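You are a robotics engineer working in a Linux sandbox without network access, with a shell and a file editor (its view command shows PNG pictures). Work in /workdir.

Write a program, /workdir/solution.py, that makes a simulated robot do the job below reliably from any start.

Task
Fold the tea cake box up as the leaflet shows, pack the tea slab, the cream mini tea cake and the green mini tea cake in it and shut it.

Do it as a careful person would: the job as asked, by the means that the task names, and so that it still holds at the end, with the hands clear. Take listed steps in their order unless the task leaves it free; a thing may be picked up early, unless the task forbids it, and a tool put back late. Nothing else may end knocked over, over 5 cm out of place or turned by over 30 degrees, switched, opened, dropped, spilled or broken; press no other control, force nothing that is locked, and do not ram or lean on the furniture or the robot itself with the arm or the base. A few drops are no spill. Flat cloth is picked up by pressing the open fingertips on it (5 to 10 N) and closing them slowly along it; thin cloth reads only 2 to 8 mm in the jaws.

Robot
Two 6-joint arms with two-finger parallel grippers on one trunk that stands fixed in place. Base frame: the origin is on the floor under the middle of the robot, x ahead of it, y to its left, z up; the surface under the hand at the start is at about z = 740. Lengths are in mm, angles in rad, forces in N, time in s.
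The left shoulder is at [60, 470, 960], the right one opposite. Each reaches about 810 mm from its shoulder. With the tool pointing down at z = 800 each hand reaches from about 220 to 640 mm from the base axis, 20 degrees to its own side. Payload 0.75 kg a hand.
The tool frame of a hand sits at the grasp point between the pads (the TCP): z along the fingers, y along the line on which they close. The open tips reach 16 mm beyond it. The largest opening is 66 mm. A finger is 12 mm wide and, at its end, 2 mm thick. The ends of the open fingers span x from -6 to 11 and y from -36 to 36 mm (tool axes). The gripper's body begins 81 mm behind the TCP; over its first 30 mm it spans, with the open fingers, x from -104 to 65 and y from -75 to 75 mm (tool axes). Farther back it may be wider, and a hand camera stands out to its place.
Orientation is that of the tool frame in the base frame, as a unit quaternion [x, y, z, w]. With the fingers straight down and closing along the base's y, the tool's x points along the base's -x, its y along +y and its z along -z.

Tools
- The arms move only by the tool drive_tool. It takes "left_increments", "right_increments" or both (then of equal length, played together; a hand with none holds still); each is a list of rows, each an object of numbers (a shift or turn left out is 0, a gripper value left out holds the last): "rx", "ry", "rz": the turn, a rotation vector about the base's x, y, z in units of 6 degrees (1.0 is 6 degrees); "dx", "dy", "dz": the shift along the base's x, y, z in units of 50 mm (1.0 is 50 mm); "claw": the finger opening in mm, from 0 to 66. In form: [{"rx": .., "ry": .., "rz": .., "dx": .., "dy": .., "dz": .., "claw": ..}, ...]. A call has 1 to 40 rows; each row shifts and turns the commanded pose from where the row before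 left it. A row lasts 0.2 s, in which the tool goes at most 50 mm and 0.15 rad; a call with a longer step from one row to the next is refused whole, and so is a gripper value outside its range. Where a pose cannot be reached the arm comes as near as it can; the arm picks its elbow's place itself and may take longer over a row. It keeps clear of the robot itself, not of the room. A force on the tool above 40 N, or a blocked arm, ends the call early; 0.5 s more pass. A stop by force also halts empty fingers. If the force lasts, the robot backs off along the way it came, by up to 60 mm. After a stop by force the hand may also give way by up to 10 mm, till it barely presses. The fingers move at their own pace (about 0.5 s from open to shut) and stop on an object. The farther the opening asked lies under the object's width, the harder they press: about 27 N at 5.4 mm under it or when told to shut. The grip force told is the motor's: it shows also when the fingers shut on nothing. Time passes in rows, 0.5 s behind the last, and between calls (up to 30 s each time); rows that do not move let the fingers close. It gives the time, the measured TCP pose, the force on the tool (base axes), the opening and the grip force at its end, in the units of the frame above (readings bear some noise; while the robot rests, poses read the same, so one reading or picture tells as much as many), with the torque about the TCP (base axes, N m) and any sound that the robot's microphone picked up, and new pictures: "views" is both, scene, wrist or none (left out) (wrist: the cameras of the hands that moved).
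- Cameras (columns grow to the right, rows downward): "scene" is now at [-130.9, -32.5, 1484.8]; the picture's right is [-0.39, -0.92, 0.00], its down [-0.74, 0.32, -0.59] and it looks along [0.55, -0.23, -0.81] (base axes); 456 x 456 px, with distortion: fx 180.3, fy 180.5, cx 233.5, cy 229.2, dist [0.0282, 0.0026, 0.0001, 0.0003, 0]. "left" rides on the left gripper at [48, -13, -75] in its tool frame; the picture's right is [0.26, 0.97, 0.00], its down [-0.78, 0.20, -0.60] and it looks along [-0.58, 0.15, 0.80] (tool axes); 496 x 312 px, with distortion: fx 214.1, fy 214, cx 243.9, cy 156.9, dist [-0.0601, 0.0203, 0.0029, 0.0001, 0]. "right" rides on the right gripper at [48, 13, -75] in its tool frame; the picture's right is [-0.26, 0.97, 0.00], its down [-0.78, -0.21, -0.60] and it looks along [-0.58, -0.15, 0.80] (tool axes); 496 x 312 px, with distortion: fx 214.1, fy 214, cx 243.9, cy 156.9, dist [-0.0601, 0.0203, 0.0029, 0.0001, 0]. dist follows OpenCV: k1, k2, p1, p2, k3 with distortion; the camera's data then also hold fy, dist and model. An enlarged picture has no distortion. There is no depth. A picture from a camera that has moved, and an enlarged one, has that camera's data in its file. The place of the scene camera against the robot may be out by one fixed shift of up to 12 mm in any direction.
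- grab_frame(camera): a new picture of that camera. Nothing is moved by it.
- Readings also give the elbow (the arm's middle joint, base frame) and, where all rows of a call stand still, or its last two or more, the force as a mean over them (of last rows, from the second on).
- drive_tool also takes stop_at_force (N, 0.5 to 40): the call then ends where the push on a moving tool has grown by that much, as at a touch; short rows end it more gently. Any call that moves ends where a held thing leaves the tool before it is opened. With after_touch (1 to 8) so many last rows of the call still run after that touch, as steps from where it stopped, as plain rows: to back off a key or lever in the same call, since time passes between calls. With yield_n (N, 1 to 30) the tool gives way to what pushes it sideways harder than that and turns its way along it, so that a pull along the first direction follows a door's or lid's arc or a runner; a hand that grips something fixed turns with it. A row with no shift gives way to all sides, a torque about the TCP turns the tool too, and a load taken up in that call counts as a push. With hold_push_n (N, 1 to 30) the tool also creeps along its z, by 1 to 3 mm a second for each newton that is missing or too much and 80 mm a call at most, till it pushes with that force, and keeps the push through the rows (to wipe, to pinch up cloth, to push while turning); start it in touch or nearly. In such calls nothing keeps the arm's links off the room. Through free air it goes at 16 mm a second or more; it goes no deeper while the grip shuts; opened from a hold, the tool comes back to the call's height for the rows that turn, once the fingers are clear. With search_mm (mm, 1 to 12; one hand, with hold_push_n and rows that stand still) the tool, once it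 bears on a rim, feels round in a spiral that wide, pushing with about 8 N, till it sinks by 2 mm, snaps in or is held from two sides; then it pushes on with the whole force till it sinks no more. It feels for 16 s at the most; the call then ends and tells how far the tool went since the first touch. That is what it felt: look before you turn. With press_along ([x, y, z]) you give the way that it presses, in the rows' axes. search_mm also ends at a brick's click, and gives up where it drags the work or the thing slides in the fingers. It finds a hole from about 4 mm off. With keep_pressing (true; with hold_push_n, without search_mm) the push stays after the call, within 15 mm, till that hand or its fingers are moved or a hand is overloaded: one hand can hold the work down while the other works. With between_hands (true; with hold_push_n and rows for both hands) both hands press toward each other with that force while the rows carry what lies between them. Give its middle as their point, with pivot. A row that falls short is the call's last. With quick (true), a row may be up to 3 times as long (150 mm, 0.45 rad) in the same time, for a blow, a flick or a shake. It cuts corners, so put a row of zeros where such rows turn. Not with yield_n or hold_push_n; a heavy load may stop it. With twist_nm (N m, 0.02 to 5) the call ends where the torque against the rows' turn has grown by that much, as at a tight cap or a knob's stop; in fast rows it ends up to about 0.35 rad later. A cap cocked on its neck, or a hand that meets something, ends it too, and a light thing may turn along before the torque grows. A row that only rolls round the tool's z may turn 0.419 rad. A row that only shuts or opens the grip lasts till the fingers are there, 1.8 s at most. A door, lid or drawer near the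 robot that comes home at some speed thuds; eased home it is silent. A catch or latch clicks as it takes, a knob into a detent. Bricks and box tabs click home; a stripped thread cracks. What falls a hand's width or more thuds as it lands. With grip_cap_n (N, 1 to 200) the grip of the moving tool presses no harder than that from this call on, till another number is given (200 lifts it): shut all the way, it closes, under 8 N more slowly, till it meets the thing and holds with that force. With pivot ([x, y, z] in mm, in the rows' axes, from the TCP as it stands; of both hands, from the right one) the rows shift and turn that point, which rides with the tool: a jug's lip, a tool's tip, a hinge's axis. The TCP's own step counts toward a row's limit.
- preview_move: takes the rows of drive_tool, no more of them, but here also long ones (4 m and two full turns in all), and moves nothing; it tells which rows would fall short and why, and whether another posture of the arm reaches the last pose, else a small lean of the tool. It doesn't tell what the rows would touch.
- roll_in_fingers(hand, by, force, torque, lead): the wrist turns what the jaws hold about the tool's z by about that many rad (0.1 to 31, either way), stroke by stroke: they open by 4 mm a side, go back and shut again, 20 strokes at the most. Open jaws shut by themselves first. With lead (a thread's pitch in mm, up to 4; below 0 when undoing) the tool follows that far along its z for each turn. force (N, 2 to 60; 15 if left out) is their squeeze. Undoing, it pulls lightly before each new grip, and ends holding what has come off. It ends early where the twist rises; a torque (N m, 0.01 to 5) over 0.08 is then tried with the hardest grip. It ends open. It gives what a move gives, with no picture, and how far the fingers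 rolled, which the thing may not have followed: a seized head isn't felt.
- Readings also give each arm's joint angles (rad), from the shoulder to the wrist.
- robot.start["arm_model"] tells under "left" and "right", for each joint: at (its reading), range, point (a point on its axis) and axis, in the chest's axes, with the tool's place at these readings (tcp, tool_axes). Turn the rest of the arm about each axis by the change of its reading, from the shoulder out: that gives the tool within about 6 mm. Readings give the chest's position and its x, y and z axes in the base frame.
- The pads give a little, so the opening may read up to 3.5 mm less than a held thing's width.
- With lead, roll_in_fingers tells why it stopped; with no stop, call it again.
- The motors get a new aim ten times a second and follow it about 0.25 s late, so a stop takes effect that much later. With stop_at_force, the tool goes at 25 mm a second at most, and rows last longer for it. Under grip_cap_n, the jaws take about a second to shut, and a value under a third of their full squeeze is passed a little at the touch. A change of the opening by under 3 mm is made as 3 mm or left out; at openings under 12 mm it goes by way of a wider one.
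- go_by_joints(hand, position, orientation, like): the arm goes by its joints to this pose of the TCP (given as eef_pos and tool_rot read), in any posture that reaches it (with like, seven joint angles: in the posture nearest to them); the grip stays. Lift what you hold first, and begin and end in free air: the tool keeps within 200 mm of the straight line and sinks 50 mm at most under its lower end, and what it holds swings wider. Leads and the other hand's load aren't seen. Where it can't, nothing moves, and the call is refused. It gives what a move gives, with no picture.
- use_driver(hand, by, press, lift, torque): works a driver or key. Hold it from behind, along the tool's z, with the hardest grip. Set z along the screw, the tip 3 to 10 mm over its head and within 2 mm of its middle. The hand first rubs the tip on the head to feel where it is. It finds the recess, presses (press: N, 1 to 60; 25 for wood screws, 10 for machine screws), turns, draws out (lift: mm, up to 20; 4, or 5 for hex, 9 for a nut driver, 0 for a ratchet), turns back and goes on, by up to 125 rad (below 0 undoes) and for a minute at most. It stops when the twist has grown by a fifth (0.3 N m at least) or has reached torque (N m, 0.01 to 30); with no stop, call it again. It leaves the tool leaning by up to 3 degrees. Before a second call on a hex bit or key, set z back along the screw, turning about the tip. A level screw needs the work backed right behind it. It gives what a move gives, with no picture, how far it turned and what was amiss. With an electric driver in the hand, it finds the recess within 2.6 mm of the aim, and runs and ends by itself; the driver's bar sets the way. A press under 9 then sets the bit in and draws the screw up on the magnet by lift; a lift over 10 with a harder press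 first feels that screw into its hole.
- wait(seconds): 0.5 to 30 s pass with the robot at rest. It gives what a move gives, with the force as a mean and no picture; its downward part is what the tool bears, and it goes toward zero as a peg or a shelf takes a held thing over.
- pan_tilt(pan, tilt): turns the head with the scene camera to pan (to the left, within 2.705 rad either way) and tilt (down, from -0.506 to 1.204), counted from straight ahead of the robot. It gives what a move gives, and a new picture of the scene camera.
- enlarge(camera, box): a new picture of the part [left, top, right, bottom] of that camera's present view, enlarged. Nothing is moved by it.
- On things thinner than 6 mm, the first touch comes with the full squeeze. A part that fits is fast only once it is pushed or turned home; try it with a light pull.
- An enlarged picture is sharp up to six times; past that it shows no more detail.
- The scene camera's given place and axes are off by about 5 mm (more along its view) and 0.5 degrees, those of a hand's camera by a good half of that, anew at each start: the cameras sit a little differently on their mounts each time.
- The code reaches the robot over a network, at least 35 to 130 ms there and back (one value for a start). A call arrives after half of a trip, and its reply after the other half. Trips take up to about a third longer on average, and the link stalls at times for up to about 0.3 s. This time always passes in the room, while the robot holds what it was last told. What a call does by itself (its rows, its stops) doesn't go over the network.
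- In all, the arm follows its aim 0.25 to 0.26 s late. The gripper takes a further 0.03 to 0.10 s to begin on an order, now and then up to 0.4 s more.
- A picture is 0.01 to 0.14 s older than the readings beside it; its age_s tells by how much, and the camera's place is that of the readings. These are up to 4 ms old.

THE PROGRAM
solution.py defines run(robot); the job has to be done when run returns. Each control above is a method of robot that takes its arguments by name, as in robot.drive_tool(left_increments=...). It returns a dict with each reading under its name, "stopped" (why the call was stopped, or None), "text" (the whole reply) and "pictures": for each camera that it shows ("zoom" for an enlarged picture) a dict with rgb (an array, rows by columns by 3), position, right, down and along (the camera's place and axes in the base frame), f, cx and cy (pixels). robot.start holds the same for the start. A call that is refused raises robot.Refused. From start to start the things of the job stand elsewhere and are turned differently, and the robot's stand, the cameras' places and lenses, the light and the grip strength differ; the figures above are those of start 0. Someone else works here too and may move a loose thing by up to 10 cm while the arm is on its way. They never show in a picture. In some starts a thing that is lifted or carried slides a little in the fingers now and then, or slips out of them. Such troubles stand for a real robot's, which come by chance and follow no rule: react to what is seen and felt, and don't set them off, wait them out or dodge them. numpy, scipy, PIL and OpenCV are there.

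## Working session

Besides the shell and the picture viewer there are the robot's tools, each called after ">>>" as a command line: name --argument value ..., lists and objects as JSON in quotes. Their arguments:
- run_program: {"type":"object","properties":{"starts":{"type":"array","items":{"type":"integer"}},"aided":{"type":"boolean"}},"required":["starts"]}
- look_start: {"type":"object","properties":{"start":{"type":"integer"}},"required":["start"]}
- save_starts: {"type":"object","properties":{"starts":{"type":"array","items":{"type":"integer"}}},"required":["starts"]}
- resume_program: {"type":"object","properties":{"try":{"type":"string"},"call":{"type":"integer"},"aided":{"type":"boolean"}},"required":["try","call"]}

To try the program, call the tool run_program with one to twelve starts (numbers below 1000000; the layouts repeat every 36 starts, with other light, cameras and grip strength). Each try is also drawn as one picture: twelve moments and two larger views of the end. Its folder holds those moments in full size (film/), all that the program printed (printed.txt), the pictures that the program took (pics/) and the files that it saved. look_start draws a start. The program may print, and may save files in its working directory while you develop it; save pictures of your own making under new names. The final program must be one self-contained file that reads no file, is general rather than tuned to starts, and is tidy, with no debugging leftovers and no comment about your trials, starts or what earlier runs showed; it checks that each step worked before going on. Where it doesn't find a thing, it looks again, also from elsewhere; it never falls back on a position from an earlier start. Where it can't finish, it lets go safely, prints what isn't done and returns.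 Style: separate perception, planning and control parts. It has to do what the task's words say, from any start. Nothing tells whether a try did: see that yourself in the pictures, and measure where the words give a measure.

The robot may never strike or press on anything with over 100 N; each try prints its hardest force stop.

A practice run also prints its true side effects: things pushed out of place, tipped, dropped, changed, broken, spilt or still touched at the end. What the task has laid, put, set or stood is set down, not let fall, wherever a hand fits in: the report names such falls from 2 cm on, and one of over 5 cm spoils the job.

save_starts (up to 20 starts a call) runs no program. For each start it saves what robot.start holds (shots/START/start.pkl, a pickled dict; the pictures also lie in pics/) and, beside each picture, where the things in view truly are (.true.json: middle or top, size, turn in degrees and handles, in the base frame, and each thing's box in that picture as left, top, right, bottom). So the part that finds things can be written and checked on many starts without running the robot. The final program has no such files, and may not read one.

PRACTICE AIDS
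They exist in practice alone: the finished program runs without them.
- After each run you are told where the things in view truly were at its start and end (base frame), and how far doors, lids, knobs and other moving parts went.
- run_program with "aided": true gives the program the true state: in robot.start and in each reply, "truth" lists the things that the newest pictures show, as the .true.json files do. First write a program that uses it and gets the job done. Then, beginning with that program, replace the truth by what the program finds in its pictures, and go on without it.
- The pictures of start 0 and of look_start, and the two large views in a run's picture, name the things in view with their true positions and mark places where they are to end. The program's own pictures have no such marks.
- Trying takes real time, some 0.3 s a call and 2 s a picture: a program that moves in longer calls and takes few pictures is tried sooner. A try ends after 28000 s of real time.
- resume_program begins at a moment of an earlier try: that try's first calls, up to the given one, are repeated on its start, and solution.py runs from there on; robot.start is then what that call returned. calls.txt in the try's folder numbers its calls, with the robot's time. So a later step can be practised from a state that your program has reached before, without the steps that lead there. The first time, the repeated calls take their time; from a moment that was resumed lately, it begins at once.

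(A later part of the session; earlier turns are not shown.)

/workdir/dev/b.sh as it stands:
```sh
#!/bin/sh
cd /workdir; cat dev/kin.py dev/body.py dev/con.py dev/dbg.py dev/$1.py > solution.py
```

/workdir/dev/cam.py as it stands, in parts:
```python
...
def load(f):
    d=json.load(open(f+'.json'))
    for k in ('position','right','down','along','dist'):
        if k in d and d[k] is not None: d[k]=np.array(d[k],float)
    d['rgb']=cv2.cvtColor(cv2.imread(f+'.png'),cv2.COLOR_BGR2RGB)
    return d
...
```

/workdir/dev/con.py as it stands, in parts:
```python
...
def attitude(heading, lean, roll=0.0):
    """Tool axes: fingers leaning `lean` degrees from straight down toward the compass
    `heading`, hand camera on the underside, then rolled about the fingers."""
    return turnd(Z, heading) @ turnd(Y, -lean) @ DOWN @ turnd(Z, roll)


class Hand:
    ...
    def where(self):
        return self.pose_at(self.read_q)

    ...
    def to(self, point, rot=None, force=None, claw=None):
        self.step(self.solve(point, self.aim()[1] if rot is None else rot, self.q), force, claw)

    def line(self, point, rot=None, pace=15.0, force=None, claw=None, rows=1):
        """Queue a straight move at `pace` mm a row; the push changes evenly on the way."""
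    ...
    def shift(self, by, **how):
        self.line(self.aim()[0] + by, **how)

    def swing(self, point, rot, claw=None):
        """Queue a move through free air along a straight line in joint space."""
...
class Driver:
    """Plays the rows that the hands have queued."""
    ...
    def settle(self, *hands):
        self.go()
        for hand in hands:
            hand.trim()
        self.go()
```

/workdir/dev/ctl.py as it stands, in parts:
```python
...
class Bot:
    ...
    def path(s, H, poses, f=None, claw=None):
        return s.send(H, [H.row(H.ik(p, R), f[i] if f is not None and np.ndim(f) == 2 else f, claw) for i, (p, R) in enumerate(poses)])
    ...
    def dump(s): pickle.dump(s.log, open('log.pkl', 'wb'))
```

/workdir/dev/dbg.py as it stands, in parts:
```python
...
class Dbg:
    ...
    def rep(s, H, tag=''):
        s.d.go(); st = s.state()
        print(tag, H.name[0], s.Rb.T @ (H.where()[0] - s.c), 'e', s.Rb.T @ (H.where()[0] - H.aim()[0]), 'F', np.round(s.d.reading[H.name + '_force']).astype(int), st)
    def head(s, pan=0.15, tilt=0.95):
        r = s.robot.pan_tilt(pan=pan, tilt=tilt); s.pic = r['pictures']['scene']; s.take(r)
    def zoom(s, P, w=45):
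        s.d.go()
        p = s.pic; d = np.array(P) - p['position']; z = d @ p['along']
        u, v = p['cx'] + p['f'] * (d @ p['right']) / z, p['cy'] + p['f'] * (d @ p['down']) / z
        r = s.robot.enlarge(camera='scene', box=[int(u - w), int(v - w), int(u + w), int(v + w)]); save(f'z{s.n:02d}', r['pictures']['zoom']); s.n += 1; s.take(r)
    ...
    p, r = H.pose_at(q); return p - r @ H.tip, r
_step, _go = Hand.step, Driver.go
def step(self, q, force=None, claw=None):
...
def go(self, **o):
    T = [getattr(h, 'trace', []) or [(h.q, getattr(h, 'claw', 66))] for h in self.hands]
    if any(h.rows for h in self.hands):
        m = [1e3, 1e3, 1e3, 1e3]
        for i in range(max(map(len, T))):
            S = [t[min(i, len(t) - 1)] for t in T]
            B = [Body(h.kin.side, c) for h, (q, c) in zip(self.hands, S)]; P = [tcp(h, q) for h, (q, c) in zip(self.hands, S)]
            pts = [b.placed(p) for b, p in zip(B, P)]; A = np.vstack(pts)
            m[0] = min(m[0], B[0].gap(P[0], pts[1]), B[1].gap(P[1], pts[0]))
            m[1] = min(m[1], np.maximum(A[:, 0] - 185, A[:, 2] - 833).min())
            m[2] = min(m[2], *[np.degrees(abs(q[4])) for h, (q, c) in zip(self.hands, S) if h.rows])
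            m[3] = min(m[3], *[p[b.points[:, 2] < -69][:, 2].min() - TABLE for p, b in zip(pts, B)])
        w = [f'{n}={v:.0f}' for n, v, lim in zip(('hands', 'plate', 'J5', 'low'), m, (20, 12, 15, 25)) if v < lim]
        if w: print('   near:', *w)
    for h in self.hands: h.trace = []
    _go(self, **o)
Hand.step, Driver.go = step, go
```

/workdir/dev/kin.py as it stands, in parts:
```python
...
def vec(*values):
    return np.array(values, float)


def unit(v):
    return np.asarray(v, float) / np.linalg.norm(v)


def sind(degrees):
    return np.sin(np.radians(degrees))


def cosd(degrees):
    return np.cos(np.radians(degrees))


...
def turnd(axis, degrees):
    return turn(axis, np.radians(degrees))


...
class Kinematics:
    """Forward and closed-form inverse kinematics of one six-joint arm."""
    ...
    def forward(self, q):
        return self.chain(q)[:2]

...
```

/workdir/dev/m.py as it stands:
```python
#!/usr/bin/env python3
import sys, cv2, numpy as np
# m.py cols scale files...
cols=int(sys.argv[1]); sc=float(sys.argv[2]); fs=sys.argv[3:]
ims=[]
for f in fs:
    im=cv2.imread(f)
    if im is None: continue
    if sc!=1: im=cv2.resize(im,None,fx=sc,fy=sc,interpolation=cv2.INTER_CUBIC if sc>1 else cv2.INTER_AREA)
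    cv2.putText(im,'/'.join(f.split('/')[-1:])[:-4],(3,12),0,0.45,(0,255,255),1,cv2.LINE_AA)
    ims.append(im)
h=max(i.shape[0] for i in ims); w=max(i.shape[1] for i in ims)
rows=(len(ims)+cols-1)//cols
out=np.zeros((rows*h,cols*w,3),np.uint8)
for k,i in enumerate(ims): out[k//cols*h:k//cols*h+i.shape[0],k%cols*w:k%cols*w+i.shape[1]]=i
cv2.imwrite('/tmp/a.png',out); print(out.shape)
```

>>> run_program --starts '[5]' --aided true

```text
start 5: the program ran to its end; ended at 84 s after 48 calls; force stops 0; side effects: cake box is still touched; picture: runs/015_start5/film.png
truly, at the start (base frame, mm): tea cake box middle [394.0, 104.0, 741.0], turned 177.0 degrees; tea slab middle [381.0, -268.0, 750.0], turned 155.0 degrees; tea cake box inside top [393.0, 102.0, 743.0], turned 177.0 degrees; mini tea cake middle [490.0, -294.0, 750.0], turned -36.0 degrees; mini tea cake middle [350.0, -437.0, 750.0], turned 154.0 degrees; tea cake box back wall middle [389.0, 12.0, 741.0], turned to -0.0 degrees (shut 90.0, open 0.0); tea cake box right back ear middle [268.0, 19.0, 741.0], turned to 0.0 degrees (shut 90.0, open 0.0); tea cake box right side middle [272.0, 110.0, 741.0], turned to 0.0 degrees (shut 90.0, open 0.0); tea cake box lid middle [385.0, -74.0, 741.0], turned to -0.0 degrees (shut 90.0, open 0.0); tea cake box right lid wing middle [274.0, -71.0, 741.0], turned to 0.0 degrees (shut 90.0, open 0.0); tea cake box front wall middle [398.0, 196.0, 741.0], turned to -0.0 degrees (shut 90.0, open 0.0); tea cake box right front ear middle [277.0, 202.0, 741.0], turned to -0.0 degrees (shut 90.0, open 0.0); tea cake box left back ear middle [510.0, 7.0, 741.0], turned to 0.0 degrees (shut 90.0, open 0.0); tea cake box left side middle [515.0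, 98.0, 741.0], turned to 0.0 degrees (shut 90.0, open 0.0); tea cake box wall top middle [400.0, 224.0, 741.0], turned to -0.0 degrees (shut 90.0, open 0.0); tea cake box left lid wing middle [495.0, -83.0, 741.0], turned to 0.0 degrees (shut 90.0, open 0.0)
truly, at the end (base frame, mm): tea cake box middle [415.0, 117.0, 741.0], turned 180.0 degrees; tea slab middle [381.0, -268.0, 750.0], turned 155.0 degrees; tea cake box inside top [415.0, 115.0, 743.0], turned 180.0 degrees; mini tea cake middle [350.0, -437.0, 750.0], turned 154.0 degrees; tea cake box front wall middle [416.0, 208.0, 742.0], turned to 0.1 degrees (shut 90.0, open 0.0); tea cake box wall top middle [416.0, 237.0, 742.0], turned to 0.0 degrees (shut 90.0, open 0.0); tea cake box right side middle [294.0, 117.0, 741.0], turned to 0.0 degrees (shut 90.0, open 0.0); tea cake box back wall middle [415.0, 25.0, 741.0], turned to 0.0 degrees (shut 90.0, open 0.0); tea cake box inner wall middle [416.0, 265.0, 742.0], turned to 0.0 degrees (shut 90.0, open 0.0); tea cake box left side middle [537.0, 116.0, 742.0], turned to 0.5 degrees (shut 90.0, open 0.0); tea cake box right back ear middle [293.0, 26.0, 742.0], turned to 0.2 degrees (shut 90.0, open 0.0); tea cake box left front ear middle [537.0, 209.0, 742.0], turned to 0.5 degrees (shut 90.0, open 0.0); tea cake box right front ear middle [294.0, 210.0, 742.0], turned to 0.2 degrees (shut 90.0, open 0.0); tea cake box left back ear middle [536.0, 25.0, 742.0], turned to 0.3 degrees (shut 90.0, open 0.0); tea cake box right lid wing middle [304.0, -64.0, 742.0], turned to 0.0 degrees (shut 90.0, open 0.0); tea cake box lid middle [414.0, -62.0, 742.0], turned to -0.0 degrees (shut 90.0, open 0.0)
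truly, parts that move: tea cake box back wall turns from 90 (shut) to 0 (open) degrees: -0 at the start, -0 to 0.1 on the way, 0 at the end; tea cake box right back ear turns from 90 (shut) to 0 (open) degrees: 0 at the start, 0 to 0.2 on the way, 0.2 at the end; tea cake box right side turns from 90 (shut) to 0 (open) degrees: 0 at the start, 0 to 5.8 on the way, 0 at the end; tea cake box lid turns from 90 (shut) to 0 (open) degrees: -0 at the start, -0.1 to -0 on the way, -0 at the end; tea cake box right lid wing turns from 90 (shut) to 0 (open) degrees: 0 at the start, 0 to 0 on the way, 0 at the end; tea cake box front wall turns from 90 (shut) to 0 (open) degrees: -0 at the start, -0 to 0.3 on the way, 0.1 at the end; tea cake box right front ear turns from 90 (shut) to 0 (open) degrees: -0 at the start, -0 to 0.2 on the way, 0.2 at the end; tea cake box left back ear turns from 90 (shut) to 0 (open) degrees: 0 at the start, 0 to 0.3 on the way, 0.3 at the end
hold r [  4.1 -23.4   3.3] e [ 5.  -1.4  0.3] F [ 0  0 15] box=(395, 106, -3.0, 0)
drag r [  2.5 -24.    3.5] e [ 20.8 -10.1   0.5] F [ 9  6 10] box=(377, 97, -3.0, 0)
down l [158.4  30.5  -0.4] e [2.4 0.4 2.6] F [-4  3  4] box=(376, 97, -3.0, 0)
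in l [143.7  32.1  -0.1] e [-6.3  1.9  0.3] F [8 0 0] box=(374, 97, -3.0, 0)
arc6 l [144.2  32.3  -0.4] e [-8.6  3.  -5.3] F [12 -3 -3] box=(371, 98, -3.0, 0)
arc16 l [143.1  33.2   2.6] e [-10.1   4.7 -10.9] F [12 -3 -5] FS=2.9 box=(369, 99, -3.0, 0)
arc28 l [129.6  18.1  11.1] e [-22.   -6.7 -12.3] F [ 9 -5 -2] FS=0.7 box=(367, 100, -2.0, 0)
arc44 l [125.8  21.2  21.1] e [-17.7  -3.9 -13.6] F [ 8 -5 -3] 
arc70 l [114.2  24.3  34.7] e [-10.2  -1.1 -12.4] F [ 8 -5 -2] 
off l [166.2  25.1   3.7] e [-1.4  0.5  0.1] F [-8  4  2] 
push60 l [130.8  26.7  28.9] e [-0.6  1.5 -2.4] F [ 8 -4 -3] 
   near: hands=20
push120 l [87.1 27.3 34.9] e [0.3 1.3 0.6] F [ 7 -4 -4] 
push170 l [68.6 27.  11.9] e [0.4 0.7 2.1] F [1 0 2] 
flat l [65.9 29.   2.3] e [-1.7  2.6 -1.3] F [0 1 7] 
done l [139.5  26.4  89.6] e [ 0.   1.3 -3.7] F [-1  0 -3] 
drag r [  2.7 -26.4   3.7] e [-22.2  11.3   0.7] F [-11  -7  19] box=(405, 123, -3.0, 0)
up r [ 20.2 -37.9  13.8] e [ 3.7 -5.2 -9.2] F [ 8 10 -4] box=(412, 117, -1.0, 0)
hold l [ 1.7 21.8  2.1] e [ 1.7  0.8 -0.9] F [-2  3 16] box=(412, 116, -1.0, 0)
down r [-153.   -29.     0.1] e [2.  1.  3.1] F [-3 -7  4] 
in r [-143.8  -31.8    0.4] e [ 4.2 -1.8  0.3] F [-10 -11   4] box=(413, 116, -1.0, 0)
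arc6 r [-143.9  -32.5    0.5] e [ 4.8 -1.5 -4.9] F [-5  3 -4] box=(414, 117, -1.0, 0)
arc16 r [-143.2  -32.9    5.4] e [ 3.8 -1.9 -8.6] F [-4  4 -5] NS=5.8
arc28 r [-114.1  -42.    17.6] e [ 30.5 -13.4  -6.2] F [ 0 -1 -3] NS=0.0 box=(415, 117, 0.0, 0)
arc44 r [-114.7  -40.7   24.2] e [ 21.7 -12.  -11. ] F [-2  0 -4] 
arc70 r [-109.6  -39.    34.9] e [  7.7 -10.  -12.6] F [-6 -8  1] 
   near: plate=11
off r [-157.6  -29.5    4.6] e [ 2.9 -1.2  0.5] F [2 1 2] 
push60 r [-120.9  -30.    30. ] e [ 3.3 -1.1 -1.8] F [-2 -2 -2] 
push120 r [-78.1 -29.   34.4] e [ 1.6  0.7 -0.4] F [-5 -8  2] 
   near: hands=19
push170 r [-58.8 -28.4  10.3] e [ 2.3  1.6 -0. ] F [-6 -9  2] 
   near: hands=17
flat r [-58.7 -28.6   2.9] e [ 1.8  1.4 -1.2] F [-4 -4  7] 
   near: hands=19
done r [-131.2  -28.1   90.2] e [ 1.2  0.6 -3.7] F [ 0 -1 -3]
```

```bash
cd /workdir; python3 - <<'E'
s=open('dev/dbg.py').read()
s=s.replace("    _go(self, **o)\n","""    moved = [h for h in self.hands if h.rows]
    _go(self, **o)
    LOG.extend(dict(h=h.name, q=h.q, sent=h.sent, read=h.read_q, drag=h.drag, force=h.force, t=self.reading.get('time')) for h in moved)
    pickle.dump(LOG, open('log.pkl', 'wb'))
""").replace("_step, _go =","LOG = []\n_step, _go =")
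open('dev/dbg.py','w').write(s)
E
cat > dev/e8.py <<'E'
def run(robot):
    d = Driver(robot); L, R = d.hands; g = Dbg(d); g.head()
    W = lambda *p: g.c + g.Rb @ vec(*p)
    def park(H):
        H.shift(vec(0, 30 * H.kin.side, 60), pace=25); H.swing(vec(380, g.c[1] + 200 * H.kin.side, 880), attitude(-90 * H.kin.side, 10, 180))
    def hold(H, x, y, lean=28, F=12):
        H.tip = vec(-2.5, 0, 16)
        H.swing(W(x, y, 70), g.Rb @ attitude(-90 * H.kin.side, lean, 180), claw=66); H.line(W(x, y, 15)); d.settle(H)
        H.line(W(x, y, 3), pace=6); H.shift(0 * Z, force=-F * Z, rows=3); g.rep(H, 'hold')
    def crease(H, O, key, hinge, u, r, rot, tip, claw, Fs):
        H.tip = tip; rot = g.Rb @ rot; u = g.Rb @ u
        ray = lambda a: u * cosd(a) + Z * sind(a)
        for F in Fs:
            h = W(*hinge, 0)
            H.swing(h + u * (r + 8) + 30 * Z, rot, claw=claw); H.line(h + u * (r + 8) + 14 * Z); d.settle(H)
            H.line(h + u * (r + 8) - 3 * Z, pace=3); g.rep(H, f'down F={F}')
            h[2] = H.where()[0][2]
            H.to(h + u * (r + 8), force=-2 * Z)
            H.line(h + u * (r - 2), force=-3 * u - 1 * Z, rows=4); g.rep(H, 'in')
            H.shift(0 * Z, force=-F * u, rows=3); O.shift(0 * Z, force=-18 * Z + .5 * F * u, rows=3); g.rep(H, 'load')
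            h = h + u * ((H.where()[0] - h) @ u - r)
            for A in ([2, 5, 8, 11], [14, 17], [20, 24], [28, 33, 38, 44], [50, 56]):
                for a in A: H.to(h + r * ray(a), force=-F * ray(max(0, a - 8)))
                g.rep(H, f'arc{a}')
                if a > 15 and g.ang[key] < 1.5: break
            O.shift(0 * Z, force=-18 * Z, rows=2)
            H.line(h + (r + 14) * ray(a) + 4 * Z, force=(0, 0, 0), rows=2); H.line(h + (r + 14) * ray(20)); H.line(h + (r + 10) * ray(0) + 4 * Z); g.rep(H, 'off')
            if g.ang[key] > 4: break
        else: return
        P = lambda a: h + (u * (r * cosd(a) - 1) + Z * max(4, r * sind(a) - 12) if a < 90 else (r - 12) * ray(a) - u + Z * 4 * (a - 90) / 90)
        for A in (range(10, 61, 10), range(70, 121, 10), range(130, 171, 10)):
            for a in A: H.to(P(a))
            g.rep(H, f'push{a}')
        H.line(P(180), force=-5 * Z, rows=2); g.rep(H, 'flat'); g.zoom(W(0, 0, 20))
        for a in range(170, 59, -15): H.to(P(a), force=(0, 0, 0))
        H.shift(12 * u + 60 * Z); g.rep(H, 'done')
    def lift(H): H.shift(0 * X, force=(0, 0, 0), rows=2); H.shift(20 * Z); g.rep(H, 'up'); park(H); d.go()
    def drag(H, v):
        H.shift(0 * Z, force=-7 * Z, rows=2); H.shift(v, force=-7 * Z + 3 * unit(v), pace=5); H.shift(0 * Z, force=-7 * Z, rows=2); g.rep(H, 'drag')
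    park(L); park(R); d.go()
    hold(R, 0, -20, F=7); drag(R, -35 * X); R.shift(0 * Z, force=-18 * Z, rows=2)
    crease(L, R, 'FS', (96.5, 30), X, 50.5, turnd(Y, 8) @ attitude(-90, 22, 180), vec(-2.5, -31.5, 16), 66, (9, 13, 17))
    park(L); d.go()
    drag(R, 62 * X); lift(R)
    hold(L, 0, 20, F=18)
    crease(R, L, 'NS', (-96.5, -30), -X, 50.5, turnd(Y, -8) @ attitude(90, 22, 180), vec(-2.5, -31.5, 16), 66, (9, 13, 17))
    g.zoom(W(0, 0, 20))
E
dev/b.sh e8
```

```text
(no output)
```

>>> run_program --starts '[5]' --aided true

```text
start 5: the program ran to its end; ended at 83 s after 48 calls; force stops 0; side effects: cake box is still touched; picture: runs/016_start5/film.png
truly, at the start (base frame, mm): tea cake box middle [394.0, 104.0, 741.0], turned 177.0 degrees; tea slab middle [381.0, -268.0, 750.0], turned 155.0 degrees; tea cake box inside top [393.0, 102.0, 743.0], turned 177.0 degrees; mini tea cake middle [490.0, -294.0, 750.0], turned -36.0 degrees; mini tea cake middle [350.0, -437.0, 750.0], turned 154.0 degrees; tea cake box back wall middle [389.0, 12.0, 741.0], turned to -0.0 degrees (shut 90.0, open 0.0); tea cake box right back ear middle [268.0, 19.0, 741.0], turned to 0.0 degrees (shut 90.0, open 0.0); tea cake box right side middle [272.0, 110.0, 741.0], turned to 0.0 degrees (shut 90.0, open 0.0); tea cake box lid middle [385.0, -74.0, 741.0], turned to -0.0 degrees (shut 90.0, open 0.0); tea cake box right lid wing middle [274.0, -71.0, 741.0], turned to 0.0 degrees (shut 90.0, open 0.0); tea cake box front wall middle [398.0, 196.0, 741.0], turned to -0.0 degrees (shut 90.0, open 0.0); tea cake box right front ear middle [277.0, 202.0, 741.0], turned to -0.0 degrees (shut 90.0, open 0.0); tea cake box left back ear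 middle [510.0, 7.0, 741.0], turned to 0.0 degrees (shut 90.0, open 0.0); tea cake box left side middle [515.0, 98.0, 741.0], turned to 0.0 degrees (shut 90.0, open 0.0); tea cake box wall top middle [400.0, 224.0, 741.0], turned to -0.0 degrees (shut 90.0, open 0.0); tea cake box left lid wing middle [495.0, -83.0, 741.0], turned to 0.0 degrees (shut 90.0, open 0.0)
truly, at the end (base frame, mm): tea cake box middle [416.0, 110.0, 741.0], turned -178.0 degrees; tea slab middle [381.0, -268.0, 750.0], turned 155.0 degrees; tea cake box inside top [416.0, 108.0, 743.0], turned -178.0 degrees; mini tea cake middle [490.0, -294.0, 750.0], turned -36.0 degrees; mini tea cake middle [350.0, -437.0, 750.0], turned 154.0 degrees; tea cake box front wall middle [413.0, 201.0, 742.0], turned to 0.1 degrees (shut 90.0, open 0.0); tea cake box wall top middle [412.0, 230.0, 742.0], turned to 0.0 degrees (shut 90.0, open 0.0); tea cake box right side middle [295.0, 106.0, 745.0], turned to 8.6 degrees (shut 90.0, open 0.0); tea cake box inner wall middle [411.0, 258.0, 742.0], turned to 0.0 degrees (shut 90.0, open 0.0); tea cake box left side middle [537.0, 113.0, 747.0], turned to 12.5 degrees (shut 90.0, open 0.0); tea cake box back wall middle [419.0, 18.0, 741.0], turned to 0.0 degrees (shut 90.0, open 0.0); tea cake box right back ear middle [298.0, 15.0, 745.0], turned to 0.2 degrees (shut 90.0, open 0.0); tea cake box left front ear middle [534.0, 206.0, 747.0], turned to -0.0 degrees (shut 90.0, open 0.0); tea cake box right front ear middle [292.0, 198.0, 745.0], turned to -0.0 degrees (shut 90.0, open 0.0); tea cake box left back ear middle [540.0, 22.0, 747.0], turned to 0.1 degrees (shut 90.0, open 0.0); tea cake box right lid wing middle [311.0, -75.0, 742.0], turned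 to 0.0 degrees (shut 90.0, open 0.0)
truly, parts that move: tea cake box back wall turns from 90 (shut) to 0 (open) degrees: -0 at the start, -0 to 0.2 on the way, 0 at the end; tea cake box right back ear turns from 90 (shut) to 0 (open) degrees: 0 at the start, 0 to 0.2 on the way, 0.2 at the end; tea cake box right side turns from 90 (shut) to 0 (open) degrees: 0 at the start, 0 to 25.1 on the way, 8.6 at the end; tea cake box lid turns from 90 (shut) to 0 (open) degrees: -0 at the start, -0.2 to -0 on the way, -0 at the end; tea cake box right lid wing turns from 90 (shut) to 0 (open) degrees: 0 at the start, 0 to 0 on the way, 0 at the end; tea cake box front wall turns from 90 (shut) to 0 (open) degrees: -0 at the start, -0 to 0.3 on the way, 0.1 at the end; tea cake box right front ear turns from 90 (shut) to 0 (open) degrees: -0 at the start, -0 to -0 on the way, -0 at the end; tea cake box left back ear turns from 90 (shut) to 0 (open) degrees: 0 at the start, 0 to 0.2 on the way, 0.1 at the end
 [  4.4 -25.9   3.5] e [ 5.3 -2.9  0.5] F [-4 -6 11] box=(395, 107, -3.0, 0)
drag r [  1.1 -26.6   3.6] e [ 4.5 -5.5  0.6] F [5 5 5] box=(362, 105, -2.0, 0)
down F=9 l [159.6  27.8   2.1] e [ 4.6 -2.2  5.1] F [ 2 -1  2] 
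in l [144.   32.1   0. ] e [-2.   2.1 -2. ] F [13 -4 -3] box=(361, 105, -2.0, 0)
load l [144.3  31.9   0.4] e [-4.2  3.4 -1.6] F [16 -4 -4] box=(359, 104, -1.0, 0)
arc11 l [143.6  33.4   7.9] e [-3.2  6.3 -3.8] F [17 -2 -5] FS=9.1 box=(356, 103, 0.0, 0)
arc17 l [142.2  34.6  11.7] e [-4.3  7.5 -5.2] F [17 -2 -4] FS=13.1 box=(355, 103, 0.0, 0)
arc24 l [141.6  31.7  16.2] e [-3.2  8.  -6.4] F [16 -2 -3] FS=18.8 box=(355, 104, 1.0, 0)
arc44 l [105.9  13.7  25.1] e [-29.1 -10.5 -12.1] F [ 5 -4 -2] FS=11.1
arc56 l [101.2  18.   28.8] e [-25.8  -6.6 -15.2] F [ 8 -5 -3] 
off l [158.7  22.3   6.3] e [-0.5 -0.6  0.2] F [-9  4  3] 
push60 l [122.5  23.8  33. ] e [-1.4 -1.  -0.8] F [ 7 -4 -2] FS=12.5 box=(354, 104, 1.0, 0)
push120 l [79.6 27.1 37.5] e [ 0.  -0.1  0.8] F [ 6 -4 -3] 
   near: hands=16
push170 l [60.2 28.5 14.6] e [-0.7  0.3  2.3] F [0 0 2] 
   near: hands=14
flat l [57.2 31.4  3.1] e [-3.1  3.3 -3. ] F [2 0 2] 
   near: hands=16
done l [132.1  23.9  95.1] e [ 0.1 -0.5 -0.7] F [ 0  0 -3] 
drag r [  5.  -26.9   3.5] e [-2.   1.1  0.5] F [-6 -5 11] box=(413, 112, 0.0, 0)
up r [  7.8 -35.   13.8] e [ 0.9 -7.  -9.2] F [ 3  4 -3] 
hold l [ 2.8 22.6  2.2] e [ 2.8  1.6 -0.8] F [-2  2 20] box=(413, 111, 0.0, 0)
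down F=9 r [-155.4  -32.7   -0.1] e [-0.4 -2.7  2.9] F [ -3 -10   9] 
in r [-143.6  -30.8    0. ] e [ 1.4 -0.8  0.1] F [-8 -8  4] 
load r [-143.1  -30.8    0.1] e [ 1.9 -0.8  0.2] F [-14  -9   6] 
arc11 r [-143.2  -30.9    2.4] e [-1.1 -0.9 -7.1] F [-10   1  -4] NS=2.7
arc17 r [-142.7  -31.     7.3] e [-1.9 -1.  -7.4] F [-8  5 -5] NS=8.2
arc24 r [-142.9  -31.1    9. ] e [ -2.7  -3.5 -11.4] F [-10   0  -5] NS=10.2 box=(414, 111, 1.0, 0)
arc44 r [-142.4  -31.2   14.1] e [ -9.6  -6.8 -20.9] F [-9  0 -6] NS=16.3 box=(416, 110, 2.0, 0)
arc56 r [-140.   -31.    21.4] e [-15.2  -6.4 -20.4] F [-10  -3  -2] NS=25.1
off r [-158.   -25.3    3.3] e [-1.1 -1.8 -0.6] F [1 1 1] NS=6.2
push60 r [-120.7  -26.1   28.5] e [ 0.  -1.3 -3.1] F [-2 -4 -2] NS=8.6
push120 r [-74.3 -27.3  33. ] e [ 1.9 -1.  -1.5] F [-5 -9  2] 
   near: hands=16
push170 r [-57.3 -27.5   8.9] e [ 0.3 -0.5 -1.2] F [-6 -9  2] 
   near: hands=14
flat r [-56.3 -26.8   2.9] e [ 0.7  0.2 -1. ] F [-1 -2  8] 
   near: hands=16
done r [-129.4  -25.3   88.4] e [-0.5 -0.8 -5.2] F [ 2  3 -3]
```

```bash
cd /workdir; cat > dev/ops.py <<'E'
class Ops:
    def __init__(s, robot):
        s.d = Driver(robot); s.L, s.R = s.d.hands; s.g = Dbg(s.d); s.g.head()
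    def W(s, *p): return s.g.c + s.g.Rb @ vec(*p)
    def park(s, H):
        H.shift(vec(0, 30 * H.kin.side, 70), pace=25, force=(0, 0, 0)); H.swing(vec(380, s.g.c[1] + 200 * H.kin.side, 900), attitude(-90 * H.kin.side, 10, 180))
    def hold(s, H, x, y, lean=28, F=18, high=70):
        H.tip = vec(-2.5, 0, 16)
        H.swing(s.W(x, y, high), s.g.Rb @ attitude(-90 * H.kin.side, lean, 180), claw=66); H.line(s.W(x, y, 15)); s.d.settle(H)
        H.line(s.W(x, y, 3), pace=6); H.shift(0 * Z, force=-F * Z, rows=3); s.g.rep(H, 'hold')
    def lift(s, H):
        H.shift(0 * X, force=(0, 0, 0), rows=2); H.shift(25 * Z); s.park(H); s.g.rep(H, 'up')
    def drag(s, H, v):
        H.shift(0 * Z, force=-7 * Z, rows=2); H.shift(v, force=-7 * Z + 3 * unit(v), pace=5); H.shift(0 * Z, force=-7 * Z, rows=2); s.g.rep(H, 'drag')
    def crease(s, H, O, key, hinge, u, r, rot, tip, claw, T, F1, F2, depth=14, P=18):
        g, d = s.g, s.d
        H.tip = tip; rot = g.Rb @ rot; u = g.Rb @ u
        ray = lambda a: u * cosd(a) + Z * sind(a)
        def catch(F):
            h = s.W(*hinge, 0)
            H.line(h + u * (r + 8) + 14 * Z); d.settle(H)
            H.line(h + u * (r + 8) - 3 * Z, pace=3); g.rep(H, f'down F={F}')
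            h[2] = H.where()[0][2]
            H.to(h + u * (r + 8), force=-2 * Z)
            H.line(h + u * (r - 2), force=-3 * u - 1 * Z, rows=4); g.rep(H, 'in')
            h = h + u * ((H.where()[0] - h) @ u - r)
            H.line(h + u * r, force=-F * u, rows=3); O.shift(0 * Z, force=-P * Z + .5 * F * u, rows=3); d.go()
            return h
        H.swing(s.W(*hinge, 0) + u * (r + 8) + 70 * Z, rot, claw=claw)
        for attempt in range(3):
            F = F1 + 3 * attempt
            h = catch(F)
            for A in ([2, 5, 8, 11, 14, 17], [21, 25, 30]):
                for a in A: H.to(h + r * ray(a), force=-F * ray(a) + .6 * T * min(1, a / 15) * ray(a + 90))
                g.rep(H, f'arc{a}')
            O.shift(0 * Z, force=-P * Z, rows=2)
            H.line(h + (r + 10) * ray(a), force=(0, 0, 0), rows=2); H.line(h + (r + 8) * u + 25 * Z); g.rep(H, 'off')
            if g.ang[key] > 2.5: break
        h = catch(F2)
        for A in ([2, 5, 9, 14, 20], [26, 33, 40], [48, 56, 64], [74, 84, 94], [105, 116, 127], [138, 149, 160, 170]):
            for a in A:
                rr = r - np.interp(a, [30, 70], [0, depth]); Fr = np.interp(a, [25, 60], [F2, 0]); Ft = T * np.interp(a, [0, 15, 70], [0, .6, 1])
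                f = -Fr * ray(a) + Ft * ray(a + 90)
                H.to(h + rr * ray(a) + 4 * Z * np.clip((a - 90) / 90, 0, 1), force=f); O.shift(0 * Z, force=-P * Z - .5 * (f @ u) * u)
            g.rep(H, f'push{a}')
        H.line(h - u * (r - depth) + 4 * Z, force=-(T + 8) * Z, rows=3); g.rep(H, 'flat'); g.zoom(s.W(*hinge, 20))
        for a in range(170, 59, -15): H.to(h + (r - depth) * ray(a) + 4 * Z, force=(0, 0, 0))
        H.shift(12 * u + 60 * Z); g.rep(H, 'done')
E
cat > dev/b.sh <<'E'
#!/bin/sh
cd /workdir; cat dev/kin.py dev/body.py dev/con.py dev/dbg.py dev/ops.py dev/$1.py > solution.py
E
cat > dev/e9.py <<'E'
def run(robot):
    o = Ops(robot); d, L, R, g, W = o.d, o.L, o.R, o.g, o.W
    o.park(L); o.park(R); d.go()
    o.hold(R, 0, -25, F=7); o.drag(R, -35 * X); R.shift(0 * Z, force=-18 * Z, rows=2)
    o.crease(L, R, 'FS', (96.5, 30), X, 50.5, turnd(Y, 10) @ attitude(-90, 24, 180), vec(-2.5, -31.5, 16), 66, 5, 11, 6)
    o.park(L); d.go()
    o.drag(R, 66 * X); o.lift(R)
    o.hold(L, 0, 25)
    o.crease(R, L, 'NS', (-96.5, -30), -X, 50.5, turnd(Y, -10) @ attitude(90, 24, 180), vec(-2.5, -31.5, 16), 66, 5, 11, 6)
    g.zoom(W(0, 0, 20))
E
dev/b.sh e9
```

```text
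(no output)
```

>>> run_program --starts '[5]' --aided true

```text
start 5: the program ran to its end; ended at 117 s after 73 calls; force stops 0; side effects: cake box is still touched; picture: runs/017_start5/film.png
truly, at the start (base frame, mm): tea cake box middle [394.0, 104.0, 741.0], turned 177.0 degrees; tea slab middle [381.0, -268.0, 750.0], turned 155.0 degrees; tea cake box inside top [393.0, 102.0, 743.0], turned 177.0 degrees; mini tea cake middle [490.0, -294.0, 750.0], turned -36.0 degrees; mini tea cake middle [350.0, -437.0, 750.0], turned 154.0 degrees; tea cake box back wall middle [389.0, 12.0, 741.0], turned to -0.0 degrees (shut 90.0, open 0.0); tea cake box right back ear middle [268.0, 19.0, 741.0], turned to 0.0 degrees (shut 90.0, open 0.0); tea cake box right side middle [272.0, 110.0, 741.0], turned to 0.0 degrees (shut 90.0, open 0.0); tea cake box lid middle [385.0, -74.0, 741.0], turned to -0.0 degrees (shut 90.0, open 0.0); tea cake box right lid wing middle [274.0, -71.0, 741.0], turned to 0.0 degrees (shut 90.0, open 0.0); tea cake box front wall middle [398.0, 196.0, 741.0], turned to -0.0 degrees (shut 90.0, open 0.0); tea cake box right front ear middle [277.0, 202.0, 741.0], turned to -0.0 degrees (shut 90.0, open 0.0); tea cake box left back ear middle [510.0, 7.0, 741.0], turned to 0.0 degrees (shut 90.0, open 0.0); tea cake box left side middle [515.0, 98.0, 741.0], turned to 0.0 degrees (shut 90.0, open 0.0); tea cake box wall top middle [400.0, 224.0, 741.0], turned to -0.0 degrees (shut 90.0, open 0.0); tea cake box left lid wing middle [495.0, -83.0, 741.0], turned to 0.0 degrees (shut 90.0, open 0.0)
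truly, at the end (base frame, mm): tea cake box middle [436.0, 106.0, 741.0], turned -171.0 degrees; tea slab middle [381.0, -268.0, 750.0], turned 155.0 degrees; tea cake box inside top [436.0, 104.0, 743.0], turned -171.0 degrees; mini tea cake middle [490.0, -294.0, 750.0], turned -36.0 degrees; mini tea cake middle [350.0, -437.0, 750.0], turned 154.0 degrees; tea cake box front wall middle [422.0, 197.0, 742.0], turned to 0.3 degrees (shut 90.0, open 0.0); tea cake box wall top middle [417.0, 225.0, 742.0], turned to -0.0 degrees (shut 90.0, open 0.0); tea cake box right side middle [316.0, 87.0, 742.0], turned to 0.1 degrees (shut 90.0, open 0.0); tea cake box inner wall middle [413.0, 252.0, 742.0], turned to -0.0 degrees (shut 90.0, open 0.0); tea cake box left side middle [536.0, 122.0, 766.0], turned to 78.1 degrees (shut 90.0, open 0.0); tea cake box right front ear middle [302.0, 179.0, 742.0], turned to 0.5 degrees (shut 90.0, open 0.0); tea cake box back wall middle [450.0, 15.0, 741.0], turned to 0.0 degrees (shut 90.0, open 0.0); tea cake box right back ear middle [330.0, -3.0, 742.0], turned to 1.3 degrees (shut 90.0, open 0.0); tea cake box left front ear middle [527.0, 213.0, 765.0], turned to -9.5 degrees (shut 90.0, open 0.0); tea cake box left back ear middle [555.0, 33.0, 765.0], turned to -9.5 degrees (shut 90.0, open 0.0); tea cake box right lid wing middle [355.0, -90.0, 742.0], turned to 0.1 degrees (shut 90.0, open 0.0)
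truly, parts that move: tea cake box back wall turns from 90 (shut) to 0 (open) degrees: -0 at the start, -0 to 0.2 on the way, 0 at the end; tea cake box right back ear turns from 90 (shut) to 0 (open) degrees: 0 at the start, 0 to 1.3 on the way, 1.3 at the end; tea cake box right side turns from 90 (shut) to 0 (open) degrees: 0 at the start, 0 to 11.8 on the way, 0.1 at the end; tea cake box lid turns from 90 (shut) to 0 (open) degrees: -0 at the start, -0.1 to 0.1 on the way, -0 at the end; tea cake box right lid wing turns from 90 (shut) to 0 (open) degrees: 0 at the start, 0 to 0.1 on the way, 0.1 at the end; tea cake box front wall turns from 90 (shut) to 0 (open) degrees: -0 at the start, -0 to 0.4 on the way, 0.3 at the end; tea cake box right front ear turns from 90 (shut) to 0 (open) degrees: -0 at the start, -0 to 0.5 on the way, 0.5 at the end; tea cake box left back ear turns from 90 (shut) to 0 (open) degrees: 0 at the start, -23.9 to 0.2 on the way, -9.5 at the end
sh94 l [84.7 26.4 38.1] e [-7.3 -2.4  1.6] F [ 8 -3 -1] FS=105.7
push127 l [66.4 28.9 31. ] e [-6.3 -1.6  0.2] F [ 8 -3 -1] FS=134.3
   near: hands=19
push170 l [68.1 28.  22.9] e [ 9.3 -3.7 13. ] F [ 4  0 16] Fbe=-12.1 FS=141.3 Ffe=-12.2
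   near: hands=17
flat l [70.9 27.7 17.9] e [12.7 -4.  13.9] F [ 4 -1 22] Fbe=-23.3 FS=145.3 Ffe=-23.3
   near: hands=19
done l [122.   24.8  96.9] e [-0.8 -1.3 -0.2] F [ 0  0 -3] Fbe=-9.6 FS=79.1 Ffe=-9.6 box=(350, 99, 2.0, 0)
drag r [  8.7 -26.6   3.5] e [-0.5  2.5  0.5] F [ 2  5 11] box=(414, 108, 1.0, 0)
up r [ -36.1 -195.1  160.5] e [1.3 3.2 0.5] F [5 6 0] box=(414, 107, 1.0, 0)
hold l [ 2.9 23.6  2.1] e [ 2.9 -1.4 -0.9] F [-2  2 18] 
down F=11 r [-151.1  -32.5    0.1] e [ 3.9 -2.5  3.1] F [ -4 -11  10] 
in r [-143.2  -32.3    0.2] e [ 1.8 -2.3  0.1] F [-10 -10   6] 
arc17 r [-143.3  -33.5    5.6] e [ 0.7 -3.5 -9.3] F [-14  -4  -5] NS=6.0 box=(417, 107, 1.0, 0)
arc30 r [-142.8  -32.7   11.5] e [  1.6  -6.8 -13.9] F [-14  -2  -4] NS=11.8 FS=78.4 box=(421, 108, 3.0, 0)
off r [-160.9  -27.4   19. ] e [-0.7 -2.1 -6.1] F [ 2  5 -1] NS=0.0 box=(422, 108, 3.0, 0)
down F=14 r [-152.5  -23.     2.7] e [2.4 5.  5.7] F [-1 -2  2] 
in r [-143.1  -29.     2.4] e [ 1.8 -0.7 -0.3] F [-8 -8  2] 
arc17 r [-72.9 -52.6  21.3] e [ 67.  -24.1   3.8] F [ 0  0 -4] box=(421, 108, 3.0, 0)
arc30 r [-77.  -55.1  23.7] e [ 58.4 -26.5  -4.2] F [-1  0 -3] 
off r [-153.4  -27.1   23.7] e [-3.3  1.1 -4. ] F [ 3  6 -2] 
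down F=17 r [-155.4  -25.6    0.4] e [-0.5  2.4  3.4] F [-3 -7  8] 
in r [-143.5  -29.2    0.4] e [ 1.5 -0.9 -0. ] F [-8 -9  4] 
arc17 r [-81.9 -51.1  18.6] e [ 74.3 -40.6   3.4] F [-1  0 -4] Nbe=1.3 box=(434, 107, 9.0, 0)
arc30 r [-85.4 -52.5  21. ] e [ 66.3 -41.4  -4.7] F [-2 -1 -3] 
off r [-171.    -9.8   19.6] e [-4.7 -0.7 -5.8] F [ 3  7 -2] 
down F=6 r [-152.3  -18.     0.3] e [2.  2.9 3.3] F [-2 -3  3] box=(434, 106, 9.0, 0)
in r [-144.4  -19.7    0.4] e [1.  2.4 0.1] F [-6 -6  3] box=(435, 106, 9.0, 0)
push20 r [-110.5  -33.7   22.1] e [ 32.2 -11.2   4.5] F [ 0  2 -3] box=(436, 106, 9.0, 0)
push40 r [-108.8  -31.2   32.4] e [22.6 -7.2  1.8] F [-2 -3 -1] 
push64 r [-91.7 -32.2  41.9] e [20.8 -5.5  6.9] F [-5 -7  2] 
push94 r [-71.6 -38.8  39.4] e [21.7 -9.4  2.5] F [-5 -6  1] 
push127 r [-60.1 -42.9  25.4] e [ 13.9 -10.8  -5.7] F [-5 -8  2] 
push170 r [-56.6 -40.4   3.4] e [ 3.6 -6.3 -6.8] F [-5 -7  5] 
flat r [-56.3 -40.1   2.5] e [ 3.3 -5.9 -1.8] F [ -6 -12  20] 
done r [-123.7  -20.5   93.1] e [-0.8  4.8 -4.3] F [ 0 -1 -2]
```

```bash
cd /workdir; D=$(ls -d runs/* | tail -1); head -24 $D/printed.txt; python3 dev/m.py 3 1 $D/z*.png
```

```text
hold r [  7.1 -25.4   3.5] e [7.1 0.6 0.5] F [1 2 9] box=(394, 105, -3.0, 0)
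drag r [  3.6 -26.4   3.7] e [ 4.7 -3.3  0.7] F [3 3 4] box=(360, 102, -3.0, 0)
down F=11 l [158.2  29.1  -0.1] e [ 3.2 -0.9  2.9] F [-2  2  4] 
in l [143.5  33.1  -0. ] e [-1.5  2.1  0. ] F [ 9 -2  1] box=(360, 101, -3.0, 0)
arc17 l [142.6  33.   11. ] e [-7.1  7.4 -3.7] F [19 -1 -4] FS=12.6 box=(353, 99, 0.0, 0)
arc30 l [140.3  31.7  19.6] e [-6.3  8.5 -5.6] F [18 -1 -2] FS=22.9 box=(352, 99, 1.0, 0)
off l [161.   23.6  24.1] e [-0.3  1.4 -0.8] F [-7  5  1] FS=5.0
down F=6 l [154.6  26.4  -0. ] e [-0.3  0.5  3. ] F [-9  5  7] 
in l [143.5  27.8  -0. ] e [-1.4  1.2 -0. ] F [11 -2 -2] 
push20 l [138.5  29.   18.2] e [-2.9  2.1  1. ] F [12 -3 -2] FS=27.0 box=(351, 99, 1.0, 0)
push40 l [128.5  27.8  31.8] e [-1.9  2.4  1.5] F [12 -3 -2] FS=46.7 box=(351, 99, 2.0, 0)
push64 l [110.3  27.3  39.1] e [-1.1  0.2  4.4] F [ 9 -3 -1] FS=71.1
push94 l [84.7 26.4 38.1] e [-7.3 -2.4  1.6] F [ 8 -3 -1] FS=105.7
push127 l [66.4 28.9 31. ] e [-6.3 -1.6  0.2] F [ 8 -3 -1] FS=134.3
   near: hands=19
push170 l [68.1 28.  22.9] e [ 9.3 -3.7 13. ] F [ 4  0 16] Fbe=-12.1 FS=141.3 Ffe=-12.2
   near: hands=17
flat l [70.9 27.7 17.9] e [12.7 -4.  13.9] F [ 4 -1 22] Fbe=-23.3 FS=145.3 Ffe=-23.3
   near: hands=19
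done l [122.   24.8  96.9] e [-0.8 -1.3 -0.2] F [ 0  0 -3] Fbe=-9.6 FS=79.1 Ffe=-9.6 box=(350, 99, 2.0, 0)
drag r [  8.7 -26.6   3.5] e [-0.5  2.5  0.5] F [ 2  5 11] box=(414, 108, 1.0, 0)
up r [ -36.1 -195.1  160.5] e [1.3 3.2 0.5] F [5 6 0] box=(414, 107, 1.0, 0)
hold l [ 2.9 23.6  2.1] e [ 2.9 -1.4 -0.9] F [-2  2 18] 
down F=11 r [-151.1  -32.5    0.1] e [ 3.9 -2.5  3.1] F [ -4 -11  10] 
(456, 1368, 3)
```

View /tmp/a.png

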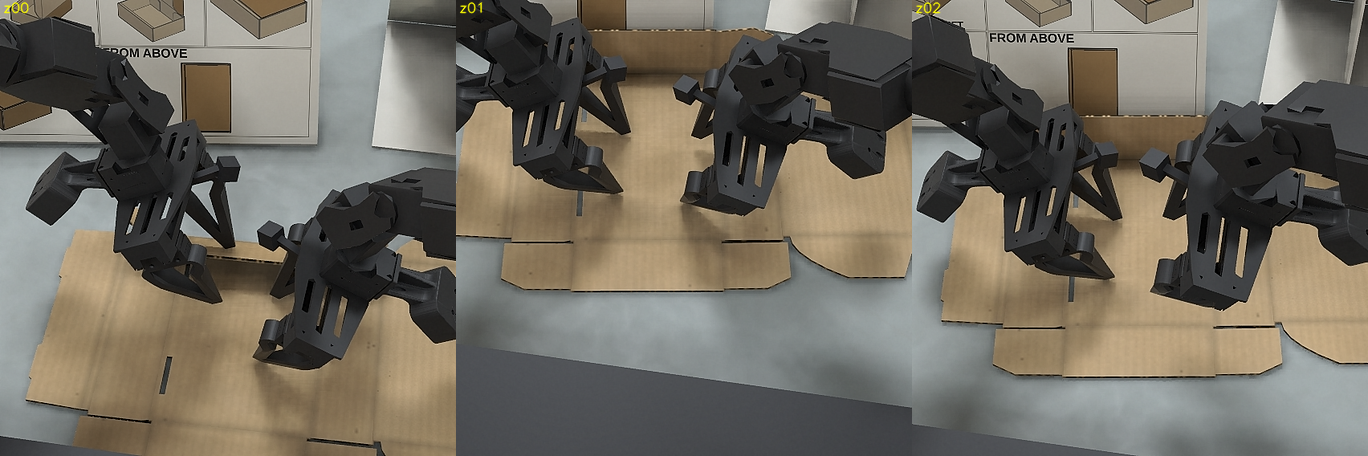

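```bash
cd /workdir
cat > /tmp/fr.py <<'E'
import sys,pickle,glob; sys.path.insert(0,'/workdir')
from solution import *
np.set_printoptions(precision=1,suppress=True,linewidth=200)
for f in sys.argv[1:]:
    log=pickle.load(open(f,'rb'))
    for h,s in (('left',1),('right',-1)):
        k=Kinematics(s); prev=None
        for e in log:
            if e['h']!=h: continue
            p,R=k.forward(e['read']); tip=p+R[:,2]*16
            if not e['force'].any() and tip[2]>749 and prev is not None:
                d=(e['sent']-e['read'])*1000; mv=(e['read']-prev)*1000
                print(h[0],f"r={np.hypot(*(p-k.shoulder)[:2]):.0f}",' '.join(f"{d[j]:6.1f}{'+' if mv[j]>1 else '-' if mv[j]<-1 else ' '}{'u' if e['drag'][j]>.5 else 'd' if e['drag'][j]<-.5 else ' '}" for j in range(6)))
            prev=e['read']
E
python3 /tmp/fr.py runs/017_start5/log.pkl runs/016_start5/log.pkl
```

```text
l r=542   -4.0+u   18.1+u   -2.2-u   35.5+u   -7.9+d  -35.7-d
l r=548  -14.8-d   20.2+u  -23.1-d   33.0+u    4.1-d  -35.9-d
l r=543  -14.4-d   18.3+u  -23.0-d   29.5-d    2.4+u  -32.6+u
l r=537  -13.2 d   -5.2 d   -0.1+u   36.7+u   -4.0-d  -39.8-d
l r=537  -13.3 d   -5.8 d   -5.7+u   25.3+u    5.8-u  -32.1-d
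l r=510  -18.5-d   -7.4-d  -19.0-d   31.9-d    4.2+u  -32.8+u
l r=338  -21.6-d    0.2-d   15.4+u   25.2-d  -17.9-d  -36.7+u
l r=483   -5.7+u   25.1+u  -14.9-u   64.3+u    8.8-d  -75.0-d
l r=489  -14.1-d   22.0+u  -21.9-d   42.5+u   13.0+u  -52.6-d
r r=640   -4.9-d  -27.9+d   10.5-d   40.2+u  -41.3-d  -39.0-d
r r=498  -11.8-d  -31.0-d   30.0+u   18.4-d  -36.4+u  -15.8+u
r r=587   -6.5+u    0.7+u   23.8-u   37.7-u  -56.8-d  -44.2+d
r r=585  -10.9-d  -24.6 d   17.1+u   38.9+u  -49.8-d  -43.6-d
r r=586   -8.8+u  -13.1-    11.1+u   49.0-d  -38.4-d  -49.1+u
r r=586  -10.4-d    2.7+u   14.1-u   52.2+u  -53.0-d  -57.7-d
r r=592   -2.0+u    0.6+u    1.1-d   53.8+u  -41.9-d  -57.3-d
r r=593   -2.2 u    8.0+u    0.1-d   56.3+u  -39.9-d  -61.1 d
r r=589   -7.1+u  -14.4-    10.7+u   43.2-d  -39.8-d  -43.3+u
r r=589    0.0+u    4.3+u   13.8+u   40.9-d  -46.8-d  -36.3+u
r r=587   -1.4+u    4.4+u    8.8+u   44.0-d  -35.9 u  -46.5+u
r r=586   -6.6+u  -11.7-     4.1+u   42.1-d  -39.0-d  -36.9+u
r r=585   -8.2-d    5.2+u   10.9+u   43.1+u  -45.8-d  -43.6-d
r r=585   -3.2+     4.0+u   -4.2-d   46.2-d  -44.4+   -46.0+u
r r=605   -4.5+u  -39.8-d   19.5+d   40.4-d  -50.0+u  -37.3+u
l r=539   -2.1+u   19.6+u  -23.8-    31.9+u   -0.8+d  -37.2-d
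l r=545  -16.2-d   19.8+u  -22.2-d   41.0+u    1.9+   -40.7-d
l r=541  -14.6-d   18.7+u  -23.2-d   33.2+u   -1.3-d  -34.5-d
l r=512   -6.7+u   -7.3-d   -1.3+u   36.8+u   -4.6-d  -35.2+u
l r=479   -5.9+u   -1.9-d   -5.1+u   41.5+u    1.8-d  -48.4-d
l r=464   -7.3+u   26.5+u   -7.6+u   48.1+u    0.0-d  -56.7-d
l r=519  -16.6-d   -9.7 d  -16.3-d   32.2-d    0.0+u  -32.2+u
l r=336  -25.0-d    7.8-d    8.4+u   30.7-d  -12.8-d  -50.1-d
l r=483   -8.3+u   28.5+u  -22.2-u   46.0+u   12.9-d  -57.0-d
l r=486  -16.3-d   29.7+u  -31.7-d   53.8+u   15.8+u  -67.6-d
r r=639   -6.1-d  -34.4-d   21.4+u   47.9+u  -41.1-d  -50.6-d
r r=651   -5.9-d  -31.7-d    9.2+u   30.2-d  -32.6+u  -24.3+u
r r=498   -9.2-d  -27.5-d   21.6+u   18.4-d  -31.4+u  -17.1-u
r r=591   -0.9+u   -0.9+u    8.1-    29.6-   -48.0-d  -31.0+ 
r r=591    0.3 u   -1.5 u   16.6+u   26.7+   -41.5-d  -17.2-u
r r=607  -10.2-d  -21.2+     6.5-d   30.9+u  -45.6+u  -38.9-d
r r=629   -8.3-d   -5.7+u    6.7-d   32.1+u  -40.6+u  -33.4-d
r r=638  -10.7-d   -7.4+u   12.3-d   32.3+u  -55.6+d  -32.4-d
r r=604   -1.0+u  -34.5-d    5.8+d   24.6-d  -42.0+u  -24.9+u
```

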